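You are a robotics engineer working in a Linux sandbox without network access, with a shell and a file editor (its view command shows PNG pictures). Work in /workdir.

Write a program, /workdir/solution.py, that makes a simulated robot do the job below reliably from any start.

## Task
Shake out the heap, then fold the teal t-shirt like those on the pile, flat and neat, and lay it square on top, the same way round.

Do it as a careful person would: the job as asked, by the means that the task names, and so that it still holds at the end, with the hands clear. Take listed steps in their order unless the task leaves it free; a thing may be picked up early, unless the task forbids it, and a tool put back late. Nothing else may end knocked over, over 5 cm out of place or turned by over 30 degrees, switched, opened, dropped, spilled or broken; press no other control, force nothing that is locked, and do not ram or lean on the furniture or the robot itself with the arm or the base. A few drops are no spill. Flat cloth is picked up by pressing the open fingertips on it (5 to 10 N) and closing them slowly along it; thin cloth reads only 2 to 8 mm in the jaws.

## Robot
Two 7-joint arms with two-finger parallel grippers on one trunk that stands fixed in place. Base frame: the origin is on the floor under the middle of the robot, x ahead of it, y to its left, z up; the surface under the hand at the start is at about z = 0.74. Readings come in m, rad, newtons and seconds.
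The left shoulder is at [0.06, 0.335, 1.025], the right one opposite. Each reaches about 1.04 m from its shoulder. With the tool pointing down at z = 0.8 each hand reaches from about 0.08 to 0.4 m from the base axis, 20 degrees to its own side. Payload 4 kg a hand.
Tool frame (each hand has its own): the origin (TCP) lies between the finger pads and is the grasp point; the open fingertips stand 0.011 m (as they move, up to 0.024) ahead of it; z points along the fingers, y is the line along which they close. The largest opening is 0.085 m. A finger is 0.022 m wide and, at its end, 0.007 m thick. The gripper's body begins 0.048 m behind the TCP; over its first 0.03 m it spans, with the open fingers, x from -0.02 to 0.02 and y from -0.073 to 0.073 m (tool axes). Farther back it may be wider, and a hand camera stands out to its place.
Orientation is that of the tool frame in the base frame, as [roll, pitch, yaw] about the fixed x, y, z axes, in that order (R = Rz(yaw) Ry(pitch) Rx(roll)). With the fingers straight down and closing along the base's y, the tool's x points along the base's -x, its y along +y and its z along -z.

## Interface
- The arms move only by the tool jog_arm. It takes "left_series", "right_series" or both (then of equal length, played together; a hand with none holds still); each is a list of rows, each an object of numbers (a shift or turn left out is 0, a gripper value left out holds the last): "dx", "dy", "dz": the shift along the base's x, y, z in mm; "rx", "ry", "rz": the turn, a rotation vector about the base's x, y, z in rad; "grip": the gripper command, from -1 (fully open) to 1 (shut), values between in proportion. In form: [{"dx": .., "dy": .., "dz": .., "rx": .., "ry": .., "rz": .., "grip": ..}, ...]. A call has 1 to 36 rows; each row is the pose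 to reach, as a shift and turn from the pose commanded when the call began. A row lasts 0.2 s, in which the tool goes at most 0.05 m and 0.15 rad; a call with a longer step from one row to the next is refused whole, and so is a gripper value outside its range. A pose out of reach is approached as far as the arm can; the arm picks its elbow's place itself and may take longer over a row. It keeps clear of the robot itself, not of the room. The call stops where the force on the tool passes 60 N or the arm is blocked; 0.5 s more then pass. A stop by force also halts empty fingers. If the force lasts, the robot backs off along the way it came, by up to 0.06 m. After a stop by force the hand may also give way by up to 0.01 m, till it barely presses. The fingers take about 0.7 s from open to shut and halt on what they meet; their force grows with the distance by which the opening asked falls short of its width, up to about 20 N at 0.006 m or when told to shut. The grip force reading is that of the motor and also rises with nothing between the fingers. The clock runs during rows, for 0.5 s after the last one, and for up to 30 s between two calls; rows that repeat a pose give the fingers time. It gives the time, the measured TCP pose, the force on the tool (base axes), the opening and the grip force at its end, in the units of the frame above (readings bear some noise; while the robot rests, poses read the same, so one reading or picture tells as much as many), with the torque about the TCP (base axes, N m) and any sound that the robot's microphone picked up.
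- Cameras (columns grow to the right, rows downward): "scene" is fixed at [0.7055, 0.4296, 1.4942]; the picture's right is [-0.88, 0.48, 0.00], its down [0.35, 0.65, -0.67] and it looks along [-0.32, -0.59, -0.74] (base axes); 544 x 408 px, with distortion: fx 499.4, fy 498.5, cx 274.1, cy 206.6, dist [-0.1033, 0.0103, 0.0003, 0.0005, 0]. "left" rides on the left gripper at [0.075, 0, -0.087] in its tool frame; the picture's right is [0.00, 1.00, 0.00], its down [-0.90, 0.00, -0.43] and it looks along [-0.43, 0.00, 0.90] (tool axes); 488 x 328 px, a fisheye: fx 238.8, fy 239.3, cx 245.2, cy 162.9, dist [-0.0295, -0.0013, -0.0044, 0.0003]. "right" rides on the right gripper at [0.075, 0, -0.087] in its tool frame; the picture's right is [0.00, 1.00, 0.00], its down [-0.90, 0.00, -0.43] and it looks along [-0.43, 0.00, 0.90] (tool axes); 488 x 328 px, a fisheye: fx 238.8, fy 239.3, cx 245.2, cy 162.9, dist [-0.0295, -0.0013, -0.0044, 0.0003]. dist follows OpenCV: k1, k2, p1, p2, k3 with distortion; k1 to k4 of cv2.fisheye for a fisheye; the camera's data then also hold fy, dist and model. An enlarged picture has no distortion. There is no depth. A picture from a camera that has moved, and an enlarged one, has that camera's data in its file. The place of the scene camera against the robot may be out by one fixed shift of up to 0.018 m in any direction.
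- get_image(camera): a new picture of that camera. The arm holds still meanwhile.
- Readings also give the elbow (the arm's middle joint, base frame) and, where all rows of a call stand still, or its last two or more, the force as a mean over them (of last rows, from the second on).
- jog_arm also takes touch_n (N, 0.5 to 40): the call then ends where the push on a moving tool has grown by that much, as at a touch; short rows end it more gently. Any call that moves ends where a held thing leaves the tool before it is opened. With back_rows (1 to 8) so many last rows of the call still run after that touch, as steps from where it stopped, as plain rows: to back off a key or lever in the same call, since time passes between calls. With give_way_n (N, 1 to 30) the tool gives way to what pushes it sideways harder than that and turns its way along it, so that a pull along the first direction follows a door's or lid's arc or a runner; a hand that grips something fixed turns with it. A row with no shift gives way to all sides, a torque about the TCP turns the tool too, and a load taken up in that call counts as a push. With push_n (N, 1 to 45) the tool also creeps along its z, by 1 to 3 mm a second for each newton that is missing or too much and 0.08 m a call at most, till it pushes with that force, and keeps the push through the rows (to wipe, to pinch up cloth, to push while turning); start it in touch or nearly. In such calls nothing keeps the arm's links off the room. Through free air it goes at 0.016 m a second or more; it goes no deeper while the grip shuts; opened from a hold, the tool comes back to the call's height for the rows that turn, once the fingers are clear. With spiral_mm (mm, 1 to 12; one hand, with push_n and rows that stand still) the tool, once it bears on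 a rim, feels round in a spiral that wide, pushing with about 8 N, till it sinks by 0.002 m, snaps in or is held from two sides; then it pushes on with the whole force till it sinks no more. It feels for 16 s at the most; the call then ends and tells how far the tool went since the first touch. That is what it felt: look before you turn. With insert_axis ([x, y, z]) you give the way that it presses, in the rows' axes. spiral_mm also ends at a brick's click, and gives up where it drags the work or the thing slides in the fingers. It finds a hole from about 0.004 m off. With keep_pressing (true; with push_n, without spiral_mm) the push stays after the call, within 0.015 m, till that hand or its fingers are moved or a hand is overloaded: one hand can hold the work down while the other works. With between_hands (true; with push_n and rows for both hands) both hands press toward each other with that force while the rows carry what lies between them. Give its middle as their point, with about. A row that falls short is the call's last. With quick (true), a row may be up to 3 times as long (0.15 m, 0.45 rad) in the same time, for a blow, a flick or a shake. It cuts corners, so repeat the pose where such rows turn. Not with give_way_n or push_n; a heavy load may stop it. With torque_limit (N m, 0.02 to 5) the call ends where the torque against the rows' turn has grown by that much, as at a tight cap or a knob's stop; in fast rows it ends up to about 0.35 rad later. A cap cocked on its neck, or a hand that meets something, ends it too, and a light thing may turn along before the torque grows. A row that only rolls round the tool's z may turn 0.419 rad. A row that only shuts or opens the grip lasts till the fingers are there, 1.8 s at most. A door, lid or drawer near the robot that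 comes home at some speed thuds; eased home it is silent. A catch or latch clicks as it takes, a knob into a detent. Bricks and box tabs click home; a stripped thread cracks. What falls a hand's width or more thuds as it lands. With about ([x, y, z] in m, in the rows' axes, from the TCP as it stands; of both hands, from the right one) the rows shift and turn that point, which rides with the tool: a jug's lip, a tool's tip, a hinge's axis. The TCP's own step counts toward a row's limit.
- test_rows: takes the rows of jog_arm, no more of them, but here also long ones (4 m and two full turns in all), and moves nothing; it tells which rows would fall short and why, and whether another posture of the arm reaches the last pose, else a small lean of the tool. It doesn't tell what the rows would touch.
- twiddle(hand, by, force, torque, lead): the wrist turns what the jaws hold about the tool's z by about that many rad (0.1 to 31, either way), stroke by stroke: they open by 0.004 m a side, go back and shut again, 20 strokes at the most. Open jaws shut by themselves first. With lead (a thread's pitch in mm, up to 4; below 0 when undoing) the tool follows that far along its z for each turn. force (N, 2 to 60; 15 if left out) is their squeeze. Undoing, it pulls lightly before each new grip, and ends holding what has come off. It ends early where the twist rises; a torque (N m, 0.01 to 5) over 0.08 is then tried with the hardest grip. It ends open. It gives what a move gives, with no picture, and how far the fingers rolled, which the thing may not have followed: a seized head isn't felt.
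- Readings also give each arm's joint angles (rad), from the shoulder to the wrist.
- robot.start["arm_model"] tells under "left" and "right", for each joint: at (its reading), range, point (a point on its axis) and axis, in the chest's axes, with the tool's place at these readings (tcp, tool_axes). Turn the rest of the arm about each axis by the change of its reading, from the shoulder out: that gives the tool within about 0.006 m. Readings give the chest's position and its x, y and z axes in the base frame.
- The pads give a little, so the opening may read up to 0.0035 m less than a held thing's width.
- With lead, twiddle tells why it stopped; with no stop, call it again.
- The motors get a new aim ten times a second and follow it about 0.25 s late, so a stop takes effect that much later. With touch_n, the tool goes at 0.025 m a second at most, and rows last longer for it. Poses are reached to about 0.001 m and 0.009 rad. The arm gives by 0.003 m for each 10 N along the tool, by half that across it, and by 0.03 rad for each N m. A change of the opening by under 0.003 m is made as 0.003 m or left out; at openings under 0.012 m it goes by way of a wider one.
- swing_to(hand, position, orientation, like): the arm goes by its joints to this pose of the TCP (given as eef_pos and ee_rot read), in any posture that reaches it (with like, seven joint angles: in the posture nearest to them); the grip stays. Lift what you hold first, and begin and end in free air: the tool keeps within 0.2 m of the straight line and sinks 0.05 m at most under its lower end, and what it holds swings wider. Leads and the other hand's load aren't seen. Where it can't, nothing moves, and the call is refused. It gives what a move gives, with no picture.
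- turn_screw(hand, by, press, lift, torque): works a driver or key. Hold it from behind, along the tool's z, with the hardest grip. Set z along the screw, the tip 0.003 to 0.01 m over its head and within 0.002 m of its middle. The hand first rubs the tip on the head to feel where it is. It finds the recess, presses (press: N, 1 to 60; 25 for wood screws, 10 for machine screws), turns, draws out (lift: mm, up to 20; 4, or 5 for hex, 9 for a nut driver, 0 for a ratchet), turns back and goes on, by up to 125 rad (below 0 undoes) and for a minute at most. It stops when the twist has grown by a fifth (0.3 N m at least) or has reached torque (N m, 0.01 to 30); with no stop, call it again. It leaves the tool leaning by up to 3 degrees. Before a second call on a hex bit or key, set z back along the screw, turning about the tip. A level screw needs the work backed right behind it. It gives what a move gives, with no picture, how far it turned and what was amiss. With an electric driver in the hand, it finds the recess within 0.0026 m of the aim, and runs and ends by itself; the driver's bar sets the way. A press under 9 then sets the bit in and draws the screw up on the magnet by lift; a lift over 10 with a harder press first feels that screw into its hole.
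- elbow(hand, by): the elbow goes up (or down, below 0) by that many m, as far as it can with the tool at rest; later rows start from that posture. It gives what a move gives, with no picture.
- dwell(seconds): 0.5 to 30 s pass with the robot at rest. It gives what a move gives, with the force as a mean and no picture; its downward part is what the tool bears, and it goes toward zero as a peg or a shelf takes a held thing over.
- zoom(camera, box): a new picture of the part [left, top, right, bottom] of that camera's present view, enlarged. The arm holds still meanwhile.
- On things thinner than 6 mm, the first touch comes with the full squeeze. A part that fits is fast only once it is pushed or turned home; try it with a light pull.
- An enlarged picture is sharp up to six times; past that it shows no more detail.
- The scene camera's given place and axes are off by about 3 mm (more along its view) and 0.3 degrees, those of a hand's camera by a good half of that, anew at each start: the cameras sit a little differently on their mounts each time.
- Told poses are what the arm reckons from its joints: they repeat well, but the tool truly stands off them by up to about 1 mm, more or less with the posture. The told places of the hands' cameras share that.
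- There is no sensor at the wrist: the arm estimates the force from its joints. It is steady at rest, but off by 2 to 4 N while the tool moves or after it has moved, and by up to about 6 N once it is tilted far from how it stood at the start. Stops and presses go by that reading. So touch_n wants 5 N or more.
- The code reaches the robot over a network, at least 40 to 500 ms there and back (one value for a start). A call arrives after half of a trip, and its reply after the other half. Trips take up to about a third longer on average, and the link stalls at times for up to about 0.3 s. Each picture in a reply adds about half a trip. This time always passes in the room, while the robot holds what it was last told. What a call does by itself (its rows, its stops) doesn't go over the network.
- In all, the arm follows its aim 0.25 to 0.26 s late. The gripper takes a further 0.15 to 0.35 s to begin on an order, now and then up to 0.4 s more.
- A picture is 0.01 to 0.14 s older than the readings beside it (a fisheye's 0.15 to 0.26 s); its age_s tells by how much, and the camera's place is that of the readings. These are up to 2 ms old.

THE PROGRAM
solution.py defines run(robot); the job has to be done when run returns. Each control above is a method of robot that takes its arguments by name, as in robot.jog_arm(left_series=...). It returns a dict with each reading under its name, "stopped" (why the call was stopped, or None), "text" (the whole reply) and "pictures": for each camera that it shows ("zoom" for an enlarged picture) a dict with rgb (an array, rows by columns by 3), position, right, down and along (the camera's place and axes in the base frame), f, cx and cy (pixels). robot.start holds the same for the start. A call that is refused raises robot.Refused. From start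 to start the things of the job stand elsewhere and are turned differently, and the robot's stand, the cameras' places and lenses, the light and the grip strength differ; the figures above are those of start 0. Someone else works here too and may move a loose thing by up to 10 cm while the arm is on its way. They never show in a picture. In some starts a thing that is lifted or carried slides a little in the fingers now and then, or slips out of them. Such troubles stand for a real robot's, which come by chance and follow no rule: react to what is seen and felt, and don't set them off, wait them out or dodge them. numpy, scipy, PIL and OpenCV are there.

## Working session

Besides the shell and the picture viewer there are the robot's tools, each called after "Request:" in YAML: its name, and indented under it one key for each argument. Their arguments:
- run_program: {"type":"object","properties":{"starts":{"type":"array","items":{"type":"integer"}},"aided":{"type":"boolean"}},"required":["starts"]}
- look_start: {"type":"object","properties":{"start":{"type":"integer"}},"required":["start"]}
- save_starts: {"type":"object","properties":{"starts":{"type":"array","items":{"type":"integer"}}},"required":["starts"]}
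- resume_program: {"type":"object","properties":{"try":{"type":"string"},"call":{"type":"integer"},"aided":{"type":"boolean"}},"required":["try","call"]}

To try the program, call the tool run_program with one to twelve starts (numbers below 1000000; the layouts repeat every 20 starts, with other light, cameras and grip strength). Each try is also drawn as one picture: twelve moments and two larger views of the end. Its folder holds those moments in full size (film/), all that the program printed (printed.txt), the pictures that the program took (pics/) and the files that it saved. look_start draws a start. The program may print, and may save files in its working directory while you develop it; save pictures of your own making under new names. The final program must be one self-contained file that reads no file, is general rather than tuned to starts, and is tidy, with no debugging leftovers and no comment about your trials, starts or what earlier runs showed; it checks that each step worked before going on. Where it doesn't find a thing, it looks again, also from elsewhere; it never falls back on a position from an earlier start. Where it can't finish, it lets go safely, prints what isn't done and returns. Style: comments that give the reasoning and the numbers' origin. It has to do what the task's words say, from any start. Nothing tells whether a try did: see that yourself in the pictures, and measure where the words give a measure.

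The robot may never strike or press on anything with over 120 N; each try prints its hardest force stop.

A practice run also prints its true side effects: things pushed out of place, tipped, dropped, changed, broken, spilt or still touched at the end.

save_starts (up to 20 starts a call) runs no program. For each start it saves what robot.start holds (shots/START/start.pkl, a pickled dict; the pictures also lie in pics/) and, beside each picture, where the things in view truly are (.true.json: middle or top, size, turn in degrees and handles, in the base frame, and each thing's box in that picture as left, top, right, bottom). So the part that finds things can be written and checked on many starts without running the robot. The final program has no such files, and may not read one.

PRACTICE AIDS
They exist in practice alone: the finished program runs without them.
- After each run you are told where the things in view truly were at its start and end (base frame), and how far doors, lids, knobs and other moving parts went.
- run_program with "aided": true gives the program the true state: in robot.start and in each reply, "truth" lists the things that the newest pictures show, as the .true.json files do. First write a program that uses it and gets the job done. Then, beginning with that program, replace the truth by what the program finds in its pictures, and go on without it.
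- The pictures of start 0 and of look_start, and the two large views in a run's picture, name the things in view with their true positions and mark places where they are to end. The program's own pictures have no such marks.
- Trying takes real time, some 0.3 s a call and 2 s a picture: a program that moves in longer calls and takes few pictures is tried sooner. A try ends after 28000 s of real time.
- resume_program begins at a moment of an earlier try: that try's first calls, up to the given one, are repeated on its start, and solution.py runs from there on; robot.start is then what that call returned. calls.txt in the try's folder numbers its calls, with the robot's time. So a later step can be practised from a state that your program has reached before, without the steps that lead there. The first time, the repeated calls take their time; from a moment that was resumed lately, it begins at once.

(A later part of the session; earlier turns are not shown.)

View /workdir/pics/t.png

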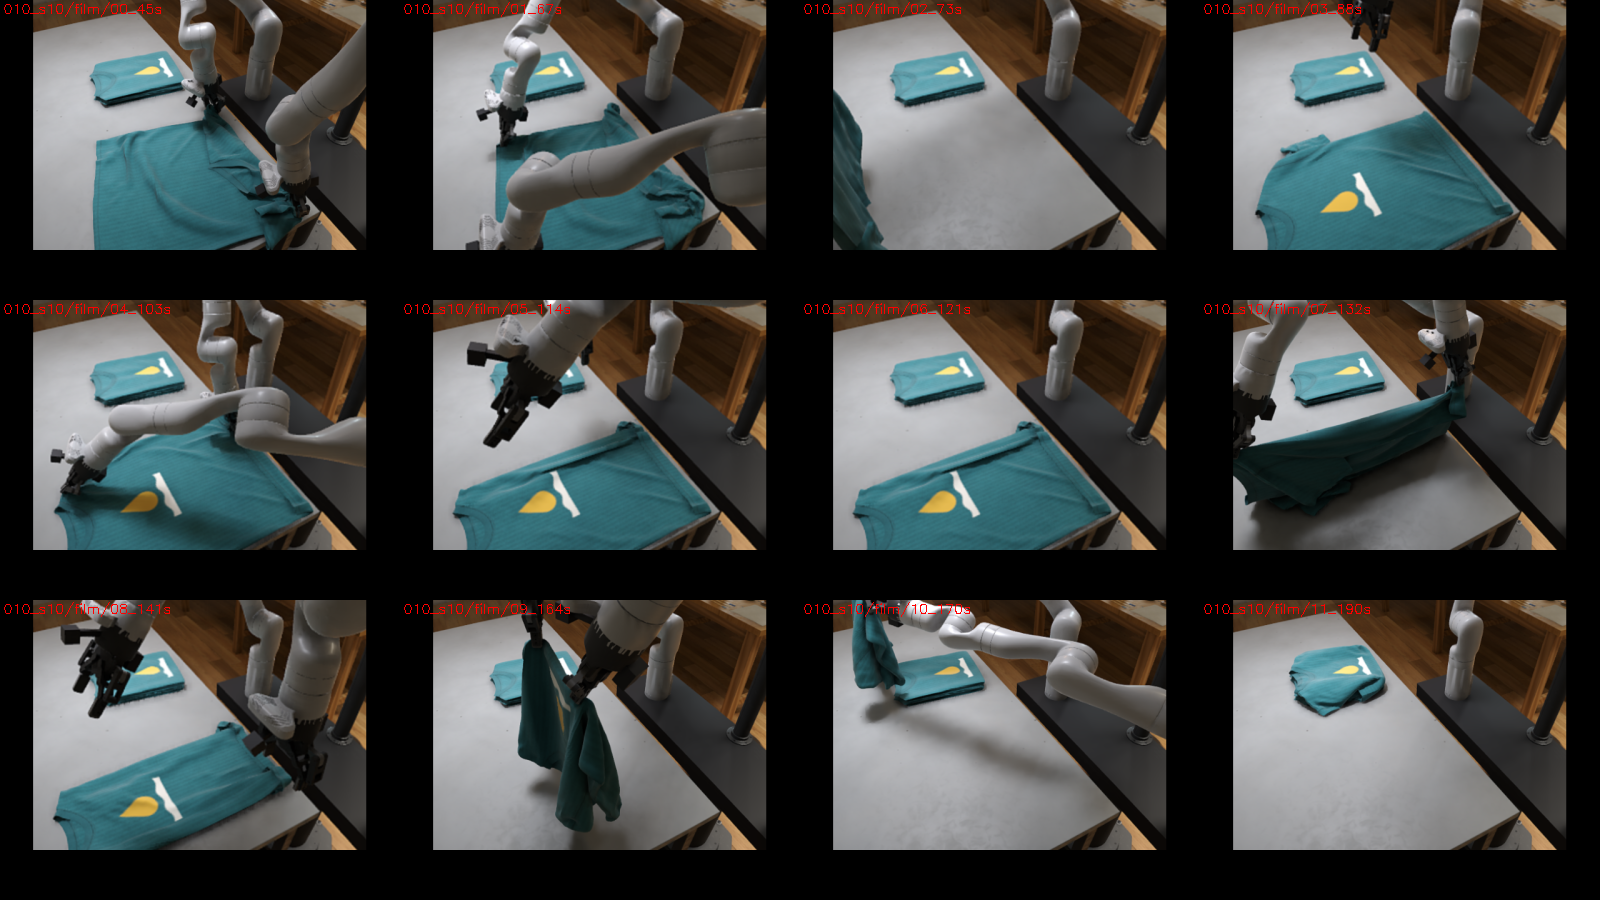

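```bash
cd /workdir; ls; ls runs; wc -l dev/*.py; cat dev/base.py
```

```text
dev
geo.py
pics
runs
shots
solution.py
start0
002_start1
003_start0
004_start0
004_start1
004_start2
005_start0
006_start0
007_start0
007_start1
007_start10
007_start12
007_start18
007_start2
007_start7
007_start8
008_start0
009_start10
010_start10
  131 dev/base.py
   12 dev/chk.py
   11 dev/dry.py
   13 dev/e1.py
   38 dev/e2.py
   26 dev/e3.py
   25 dev/e4.py
   82 dev/e5.py
   23 dev/e6.py
   70 dev/e7.py
   73 dev/e8.py
   36 dev/fake.py
   28 dev/fitik.py
   38 dev/kin.py
   75 dev/see.py
   12 dev/sheet.py
   18 dev/t1.py
   22 dev/t2.py
    9 dev/t3.py
  742 total
import numpy as np, cv2, time, json
from scipy.spatial.transform import Rotation as Rot
HANDS=L,R='left','right'
SIDE={L:1,R:-1}; OTHER={L:R,R:L}
SHOULDER={h:np.array([.06,.335*SIDE[h],1.025]) for h in HANDS}
TZ=0.739; TIP=.023; HAND=.3095+TIP
rad=np.radians
def unit(a): return np.array([np.cos(a),np.sin(a)])
def tool(head,tilt):
    return Rot.from_euler('yz',[-rad(tilt),rad(head)])*Rot.from_matrix(np.diag([1.,-1,-1]))
def radial(h,P): return np.degrees(np.arctan2(P[1]-SHOULDER[h][1],P[0]-SHOULDER[h][0]))
def lean(h,P,head,tilt,far=.705):
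    ts=np.arange(-50,125,.5); t=rad(ts)
    Z=np.c_[np.outer(np.sin(t),unit(rad(head))),-np.cos(t)]
    W=np.asarray(P)-HAND*Z-SHOULDER[h]; d=np.linalg.norm(W,axis=1)
    bend=np.arccos((W*Z).sum(1)/d)-np.arccos(np.clip((d*d+.314**2-.421**2)/(2*d*.314),-1,1))
    return ts[np.argmin(abs(ts-tilt)+1e4*(np.maximum(d-far,0)+np.maximum(.28-d,0)+.2*np.maximum(bend-1.88,0)))]
def at(xy,z,head=None,tilt=None,w=None):
    return dict(P=np.array([xy[0],xy[1],z],float),head=head,tilt=tilt,w=w)
def gw(w): return float(np.clip(1-2*w/.085,-1,1))
def project(cam,P):
    P=np.asarray(P,float); d=P-np.asarray(cam['position'])
    x=d@np.asarray(cam['right']); y=d@np.asarray(cam['down']); z=d@np.asarray(cam['along'])
    k=cam.get('dist'); m=cam.get('model')
    if m=='fisheye':
        r=np.hypot(x,y)+1e-12; t=np.arctan2(r,z); t2=t*t
        s=t*(1+t2*(k[0]+t2*(k[1]+t2*(k[2]+t2*k[3]))))/r
        u,v=x*s,y*s; ok=t<1.25
    else:
        zz=np.maximum(z,1e-6); u,v=x/zz,y/zz; ok=(z>0)&(u*u+v*v<1.5)
        if k is not None:
            r2=u*u+v*v; g=1+r2*(k[0]+r2*(k[1]+r2*k[4]))
            u,v=u*g+2*k[2]*u*v+k[3]*(r2+2*u*u), v*g+k[2]*(r2+2*v*v)+2*k[3]*u*v
    U=cam['f']*u+cam['cx']; V=cam.get('fy',cam['f'])*v+cam['cy']
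    return np.stack([np.where(ok,U,-1e3),np.where(ok,V,-1e3)],-1)
def sample(cam,P):
    uv=project(cam,P).astype(np.float32)
    return cv2.remap(cam['rgb'],uv[...,0],uv[...,1],cv2.INTER_LINEAR)
RES=.002
GX,GY=np.meshgrid(np.arange(1.1,.1,-RES),np.arange(.3,-1.,-RES),indexing='ij')
def ortho(cam,z): return sample(cam,np.stack([GX,GY,np.full_like(GX,z)],-1))
def teal(im):
    f=cv2.GaussianBlur(im,(0,0),1).astype(np.float32)
    m=(np.minimum(f[...,1],f[...,2])-f[...,0])/(f.sum(-1)+15)>.07
    return cv2.morphologyEx(m.astype(np.uint8),cv2.MORPH_OPEN,np.ones((3,3),np.uint8))>0
class Rig:
    strict=True
    def __init__(s,robot):
        s.r=robot; s.last=robot.start; s.n=0; s.t0=time.time(); s.truth=robot.start.get('truth')
        for t in s.truth or []:
            if 'neck' in t: s.tee=t
    def tcp(s,h): return np.array(s.last[h+'_eef_pos'])
    def rot(s,h): return Rot.from_euler('xyz',s.last[h+'_ee_rot'])
    def pos(s,h): return s.tcp(h)+TIP*s.rot(h).as_matrix()[:,2]
    def width(s,h): return s.last[h+'_width']
    def state(s,h):
        M=s.rot(h).as_matrix(); head=np.degrees(np.arctan2(M[0,1],-M[1,1])); r=radial(h,s.pos(h))+20*SIDE[h]*-1
        head=r+(head-r+180)%360-180
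        return np.r_[s.pos(h),head,np.degrees(np.arctan2(M[:2,2]@unit(rad(head)),-M[2,2]))]
    def note(s,res,tag=''):
        if 'left_eef_pos' in res: s.last=res
        s.n+=1
        if not tag.startswith('pic'):
            f=lambda v:str(np.round(v).astype(int).tolist()).replace(' ','')
            print(s.n,tag,'t=%.0f/%.0f'%(s.last['clock'],time.time()-s.t0),(res.get('stopped') or '').replace('stopped in ','').replace('the force on the tool changed by as much','touch')[:36],*['%s%s w%.0f F%.0f q%.1f'%(h[0],f(s.state(h)*[1e3,1e3,1e3,1,1]),s.last[h+'_width']*1000,s.last[h+'_contact_force'][2],s.last[h+'_joint angles'][0]) for h in HANDS],flush=True)
            extra=[l.replace('out of reach, approached as far as the arm can','SHORT')[:150] for l in res['text'].split('\n') if l and not l.startswith(('clock','left_','right_','chest','truth','left joints','right joints','stopped in'))]
            if extra: print('    ',extra)
        return res
    def play(s,paths,tag='',**kw):
        n=len(next(iter(paths.values())))
        for a in range(0,n,36):
            args={}
            for h,p in paths.items():
                p0,R0=s.tcp(h),s.rot(h); rows=[]
                for v,w in p[a:a+36]:
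                    Q=tool(v[3],v[4]); d=(v[:3]-TIP*Q.as_matrix()[:,2]-p0)*1000; r=(Q*R0.inv()).as_rotvec()
                    row=dict(zip(('dx','dy','dz','rx','ry','rz'),map(float,[*d,*r])))
                    if w is not None: row['grip']=gw(w)
                    rows.append(row)
                args[h+'_series']=rows
            res=s.note(s.r.jog_arm(**args,**kw),tag+'(%d)'%len(rows))
            if 'out of reach' in res['text'] and s.strict: raise SystemError('short')
            if res['stopped']: break
        return res
    def plan(s,legs,step,turn):
        cur={h:s.state(h) for l in legs for h in l if h in HANDS}; out={h:[] for h in cur}
        u=np.linspace(0,1,41)
        for l in legs:
            dense={}; cost=np.zeros(len(u)-1)
            for h in cur:
                t=l.get(h,{}); a=cur[h]; b=a.copy()
                if t.get('P') is not None: b[:3]=t['P']
                if t.get('head') is not None: b[3]=t['head']
                b[4]=lean(h,b[:3],b[3],b[4] if t.get('tilt') is None else t['tilt']) if 'P' in t else b[4]
                V=a+u[:,None]*(b-a)
                if 'P' in t:
                    V[1:-1,4]=[lean(h,v[:3],v[3],v[4],.715) for v in V[1:-1]]
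                dense[h]=V; D=np.diff(V,axis=0); ang=rad(np.hypot(D[:,3],D[:,4]))
                cost=np.maximum(cost,np.maximum((np.linalg.norm(D[:,:3],axis=1)+TIP*ang)/l.get('step',step),ang/turn)); cur[h]=b
            c=np.r_[0,np.cumsum(cost+1e-6)]; n=max(l.get('n',1),int(np.ceil(c[-1]-1e-3)))
            for h in cur:
                out[h]+=[(np.array([np.interp(c[-1]*i/n,c,x) for x in dense[h].T]),l.get(h,{}).get('w')) for i in range(1,n+1)]
        return out
    def go(s,*legs,step=0.045,turn=0.135,tag='go',**kw):
        return s.play(s.plan(legs,step,turn),tag,**kw)
    def fast(s,*legs,step=.09,turn=.28,tag='fast'):
        return s.go(*legs,step=step,turn=turn,tag=tag,quick=True)
    def swing(s,h,t,like):
        Q=tool(t['head'],t['tilt'])
        return s.note(s.r.swing_to(hand=h,position=(t['P']-TIP*Q.as_matrix()[:,2]).tolist(),orientation=Q.as_euler('xyz').tolist(),like=like),'swing')
    def pic(s,c):
        res=s.note(s.r.get_image(camera=c),'pic '+c)
        for t in res.get('truth',[]):
            if 'neck' in t:
                json.dump(t,open('truth%03d.json'%s.n,'w')); np.savez('pic%03d.npz'%s.n,**res['pictures'][c])
                if t['own_corners']!=getattr(s,'tee',{}).get('own_corners'): print(s.n,c,'TRUE',str(np.round(np.array(t['own_corners']+[t['neck']])*1000).astype(int).tolist()).replace(' ',''),t['lies_open'],t['top_z'])
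                s.tee=t
        return res['pictures'][c]
    def pinch(s,spots,w=.045,z=TZ,via=(),sink=0.):
        """spots: hand -> (xy, head, tilt)"""
        low={}
        for h,(xy,head,tilt) in spots.items():
            t=lean(h,[xy[0],xy[1],z+.01],head,tilt); low[h]=(xy,z+.011*abs(np.sin(rad(t)))-sink,head,t)
        lv=lambda dz,w=None,**kw:dict({h:at(xy,zz+dz,head,t,w) for h,(xy,zz,head,t) in low.items()},**kw)
        s.fast(*via,lv(.09,w),lv(.02,step=.04),lv(.006),lv(.001),lv(0),*[lv(dz,w*k) for dz,k in((.0005,.75),(.001,.5),(.0015,.25),(.002,0))],lv(.0025,n=2),tag='pinch')
    def unpinch(s,hands=HANDS,w=.045):
        return [{h:dict(w=w*k) for h in hands} for k in(.33,.66,1)]
    def up(s,dz,hands=HANDS,**kw): return {h:at(s.pos(h),s.pos(h)[2]+dz,**kw) for h in hands}
    def opened(s,hands=HANDS,w=.04): return dict({h:dict(w=w) for h in hands},n=4)
def pair(x,z,d,y=-.08,tilt=45,inw=20,turn=0):
    return {h:at(np.array([x,y])+SIDE[h]*d/2*unit(rad(90+turn)),z,-inw*SIDE[h]+turn*.4,tilt) for h in HANDS}
```

```bash
cd /workdir; cat dev/see.py; cat dev/e8.py
```

```text
from scipy import ndimage as ndi
def to_px(P):
    P=np.asarray(P); return np.stack([(GY[0,0]-P[...,1])/RES,(GX[0,0]-P[...,0])/RES],-1)
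def to_xy(p):
    p=np.asarray(p,float); return np.stack([GX[0,0]-p[...,1]*RES,GY[0,0]-p[...,0]*RES],-1)
def fill(P):
    m=np.zeros(GX.shape,np.uint8); cv2.fillPoly(m,[np.round(to_px(P)*8).astype(np.int32)],1,shift=3); return m>0
def across(d): return np.array([-d[1],d[0]])
def norm(v): return v/np.linalg.norm(v)
def tealness(im):
    f=cv2.GaussianBlur(im.astype(np.float32),(0,0),.8)
    return (np.minimum(f[...,1],f[...,2])-f[...,0])/(f.sum(-1)+15)
def blobs(m,least):
    lab,n=ndi.label(m); size=np.bincount(lab.ravel())[1:]*RES**2
    return [lab==i+1 for i in np.argsort(-size) if size[i]>=least]
def points(m): return np.c_[GX[m],GY[m]]
def find_prints(im):
    """(drop centre, direction to the collar) of each whole print"""
    t=tealness(im)>.07; f=im.astype(np.float32); out=[]
    holes=blobs(ndi.binary_fill_holes(t)&~t,.001)
    yellow=lambda m:np.median((f[m][:,1]-f[m][:,2])/(f[m][:,1]+10))>.22
    for d in [m for m in holes if yellow(m)]:
        for b in [m for m in holes if not yellow(m)]:
            pd,pb=points(d),points(b); v=pd.mean(0)-pb.mean(0)
            if .04<np.linalg.norm(v)<.1:
                up=np.linalg.eigh(np.cov(pb.T))[1][:,0]; out.append((pd.mean(0),up*np.sign(up@v)))
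    return out
class Pile:
    def __init__(s,drop,up):
        s.drop,s.up=drop,up; s.mid=drop+up*.055
    def corners(s,margin=0.):
        return np.array([s.mid+a*(.172+margin)*s.up+b*(.136+margin)*across(s.up) for a,b in((1,1),(1,-1),(-1,-1),(-1,1))])
    def shade(s,cam,z):
        C=s.corners(.022); c=cam['position']; k=(c[2]-z)/(c[2]-TZ-.042)
        return fill(cv2.convexHull(np.r_[C,c[:2]+(C-c[:2])*k].astype(np.float32))[:,0])
def cloth_mask(cams,pile,z=TZ+.004,hull=False):
    score=[];seen=[]
    for c in cams:
        im=ortho(c,z); t=tealness(im); grey=im.astype(np.float32).sum(-1)
        dark=(grey<.3*np.median(grey[grey>0]))&(t<.04)
        dark=ndi.binary_dilation(ndi.binary_opening(dark,iterations=3),iterations=5)
        seen.append(~dark&~pile.shade(c,z))
        level=np.median(t[t>.07]) if (t>.07).any() else .2
        ground=np.median(t[(t<.04)&(t>-.08)&~dark])
        score.append(np.clip((t-ground)/(level-ground),0,1))
    score,seen=np.array(score),np.array(seen)
    v=np.where(seen,score,1).min(0)*seen.any(0) if hull else (score*seen).sum(0)/np.maximum(seen.sum(0),1)
    b=blobs(ndi.binary_opening(v>.38),.003)
    return ndi.binary_fill_holes(b[0]) if b else None
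STEP=.003
def outline(m):
    """counter-clockwise, a point every STEP"""
    c=to_xy(max(cv2.findContours(m.astype(np.uint8),cv2.RETR_EXTERNAL,cv2.CHAIN_APPROX_NONE)[0],key=len)[:,0])
    c=ndi.gaussian_filter1d(c,1.2,axis=0,mode='wrap')
    if np.sum(c[:,0]*np.roll(c[:,1],-1)-c[:,1]*np.roll(c[:,0],-1))<0: c=c[::-1]
    return resample(np.r_[c,c[:1]])
def resample(c):
    s=np.r_[0,np.cumsum(np.linalg.norm(np.diff(c,axis=0),axis=1))]; u=np.arange(0,s[-1],STEP)
    return np.c_[np.interp(u,s,c[:,0]),np.interp(u,s,c[:,1])]
# (toward the collar, sideways) from the line through the collar's points
NECK=np.array([[-.016,0],[-.0145,.022],[-.009,.048],[0,.070],[-.017,.083],[-.045,.205],[-.16,.36]])
def collar_scores(c):
    half=resample(NECK); half=half[:,0]+1j*half[:,1]; z=c[:,0]+1j*c[:,1]; n=len(z)
    def match(a,b):
        k=np.arange(-a,b+1); T=np.where(k<0,np.conj(half[abs(k)]),half[abs(k)]); best=None
        for sc in (.9,.95,1.,1.05):
            W=z[(np.arange(n)[:,None]+np.round(k*sc).astype(int))%n]; Wm=W.mean(1); T0=(T-T.mean())*sc
            r=((W-Wm[:,None])*np.conj(T0)).sum(1); r/=abs(r)
            e=np.sqrt((abs(W-Wm[:,None]-r[:,None]*T0)**2).mean(1)); o=Wm-r*T.mean()*sc
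            if best is None: best=[e,r,o]
            else:
                w=e<best[0]; best=[np.where(w,x,y) for x,y in zip((e,r,o),best)]
        return best
    e,r,o=match(36,36); side=np.minimum(match(8,70)[0],match(70,8)[0])
    return e,side,r,o
def span(g): return np.linalg.norm(g.pos(L)-g.pos(R))
def stretch(g,f=6,most=.16):
    d=(g.pos(L)-g.pos(R))/span(g)
    g.go({h:dict(P=g.pos(h)+d*most*SIDE[h]) for h in HANDS},step=.005,touch_n=f,tag='stretch')
    print('span %.3f'%span(g)); return span(g)
VIEW={L:at([.36,.14],1.35,0,27,.085),R:at([.36,-.18],1.35,0,27,.085)}
HOME=[0,0,-.85,.9,.35,1.9,-.65]
WINGS=[-.45,1.1,-1.6,1.2,1.3,1.3,-1.]
PARK={h:at([.62,.55*SIDE[h]],1.15,0,35,.085) for h in HANDS}
def deg(d): return np.degrees(np.arctan2(d[1],d[0]))
def heading(h,xy,d):
    r=radial(h,xy); off=(deg(d)-r+90)%180-90
    far=np.linalg.norm(xy-SHOULDER[h][:2]); lim=np.interp(far,[.33,.4,.68,.76,.9],[20,90,90,40,15])
    return r+np.clip(off,-lim,lim)
def corner(m,p,depth=.02):
    P=points(m); d=norm(P[np.linalg.norm(P-p,axis=1)<.045].mean(0)-p); return p+d*depth,d
def spot(h,m,p,depth=.02):
    q,d=corner(m,p,depth); return q,heading(h,q,d),0
class Job:
    def __init__(s,g): s.g=g; s.pile=None
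    def home(s,*via):
        g=s.g; g.fast(*via,{h:dict(w=.085) for h in HANDS},tag='clear')
        for h in HANDS:
            if np.linalg.norm(g.pos(h)-VIEW[h]['P'])>.02 or abs(g.last[h+'_joint angles'][0])>.5: g.swing(h,VIEW[h],HOME)
    def look(s,*via,hull=False,zoom=True):
        s.home(*via); g=s.g
        s.cams=[g.pic(h) for h in HANDS]
        if s.pile is None: s.pile=Pile(*min(find_prints(ortho(s.cams[1],TZ+.04)),key=lambda p:p[0][1]))
        if zoom: g.r.zoom(camera='right',box=[100,10,340,250]); g.n+=1
        m=cloth_mask(s.cams,s.pile,hull=hull); s.im=ortho(s.cams[1],TZ+.004); s.mark([])
        return m
    def mark(s,ps):
        for p in ps: cv2.circle(s.im,tuple(to_px(p).astype(int).tolist()),5,(255,255,0),1)
        cv2.imwrite('look%03d.png'%s.g.n,s.im[...,::-1])
    def truth(s): return np.array(s.g.tee['own_corners']+[s.g.tee['neck']])[:,:2]
    def hold_hem(s,a,b,u):
        g=s.g; a,b=sorted([a,b],key=lambda p:-p[1]); e=norm(a-b)
        sp={h:(p+.02*u-.022*e*SIDE[h],radial(h,p)*.6,20) for h,p in zip(HANDS,(a,b))}; s.mark([v[0] for v in sp.values()])
        g.pinch(sp); d=min(span(g),.38)
        g.fast(g.up(.1),pair(.8,1.15,d,-.06,tilt=50),pair(.82,1.45,d,-.06,tilt=80),tag='lift')
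        return stretch(g)-.01
    def shake(s,d,y): return [dict(pair(.82+dx,1.45+dz,d,y,tilt=80),step=.14) for dx,dz in [(-.06,.03),(.05,-.03),(-.06,.03),(.03,0)]]
    def lay(s,d,y=-.065):
        g=s.g
        g.fast(*s.shake(d,y),dict(pair(.96,1.43,d,y,88),step=.04),dict(n=4),dict(pair(.9,1.38,d,y,80),step=.045),dict(pair(.34,.835,d,y,10),step=.06),dict(pair(.258,TZ+.012,d,y,-18),step=.035),*g.unpinch(),tag='lay')
        return s.look(g.up(.08),pair(.45,1.05,.45,y,20,10))
    def frame(s):
        T=s.truth(); s.o=T[:2].mean(0); s.u=norm(T[4]-s.o); s.len=np.linalg.norm(T[4]-s.o)+.016
        print('frame',s.o.round(3),s.u.round(3),round(s.len,3))
    def fold_under(s,side,m):
        g=s.g; far=OTHER[side]; out=across(s.u)*SIDE[side]; P=points(m)-s.o; a,b=P@s.u,P@out
        t=a[abs(b-.135)<.01]; sp={side:s.o+out*.135+s.u*(t.min()+.018),far:s.o+out*.135+s.u*(t.max()-.018)}
        s.mark(sp.values()); hd=deg(s.u)
        via={side:at([.4,sp[side][1]+.1*SIDE[side]],1.0,hd,0),far:at([.7,sp[far][1]*.5-.1*SIDE[side]],1.1,None,40)}
        g.pinch({side:(sp[side],hd,-15),far:(sp[far],heading(far,sp[far],s.u),10)},w=.04,via=[via])
        leg=lambda u,v,**k:dict({h:at(sp[h]-out*u+s.u*(.008 if h==far else -.008),TZ+.006+v) for h in HANDS},**k)
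        g.go(leg(.015,.03),leg(.19,.24),leg(.17,.25),leg(.2,.235),leg(.19,.24),step=.035,tag='raise'); g.pic('scene')
        g.go(leg(.15,.2),leg(.03,.04),leg(.014,.006),*g.unpinch(w=.03),step=.025,tag='fold')
        return s.look(g.up(.06),via)
    def place(s,m):
        g=s.g; P=points(m)-s.o; v=across(s.u); a,b=P@s.u,P@v; t=a.max()-.35; bb=b[abs(a-t)<.02]; mid=s.o+s.u*t+v*(bb.max()+bb.min())/2
        sp={h:mid+v*.1*SIDE[h] for h in HANDS}; s.mark(sp.values()); hd=deg(s.u)
        g.pinch({L:(sp[L],hd-80,30),R:(sp[R],hd-85,0)},w=.05,z=TZ+.003,via=[{L:at(sp[L]+v*.06,1.05,hd-60,30),R:at(sp[R]-v*.08,1.05,hd-60,10)}])
        leg=lambda c,u,z,tl=None,hd=None,**k:dict({h:at(c+across(u)*.104*SIDE[h],z,hd and hd[h],tl) for h in HANDS},**k)
        g.go(leg(mid,s.u,TZ+.05),leg(mid+s.u*.03,s.u,.95,None,{L:-75,R:-65}),leg(mid+s.u*.04,s.u,1.15,None,{L:-65,R:-25}),step=.035,tag='lift'); g.pic('scene')
        p=s.pile; top=TZ+.04; c0=p.mid+p.up*.19; c1=p.mid-p.up*.16; hd={L:-55,R:-35}
        g.go(leg(c0,p.up,top+.38,None,hd),dict(n=4),tag='carry',step=.035); g.pic('scene')
        g.go(leg(c0-p.up*.04,p.up,top+.32,50),leg(c1+p.up*.03,p.up,top+.05,20,{L:-76,R:-75}),leg(c1,p.up,top+.018,10),*g.unpinch(w=.035),step=.025,tag='place')
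        return s.look(g.up(.08),{L:at([.5,0],1.1,-40,40),R:at([.5,-.55],1.1,-20,30)})
def run(robot):
    j=Job(Rig(robot)); m=j.look(); T=j.truth(); j.frame()
    d=j.hold_hem(T[0],T[1],j.u); m=j.lay(d); j.frame()
    m=j.fold_under(R,m); m=j.fold_under(L,m); j.place(m); robot.zoom(camera='right',box=[290,60,450,220])
```

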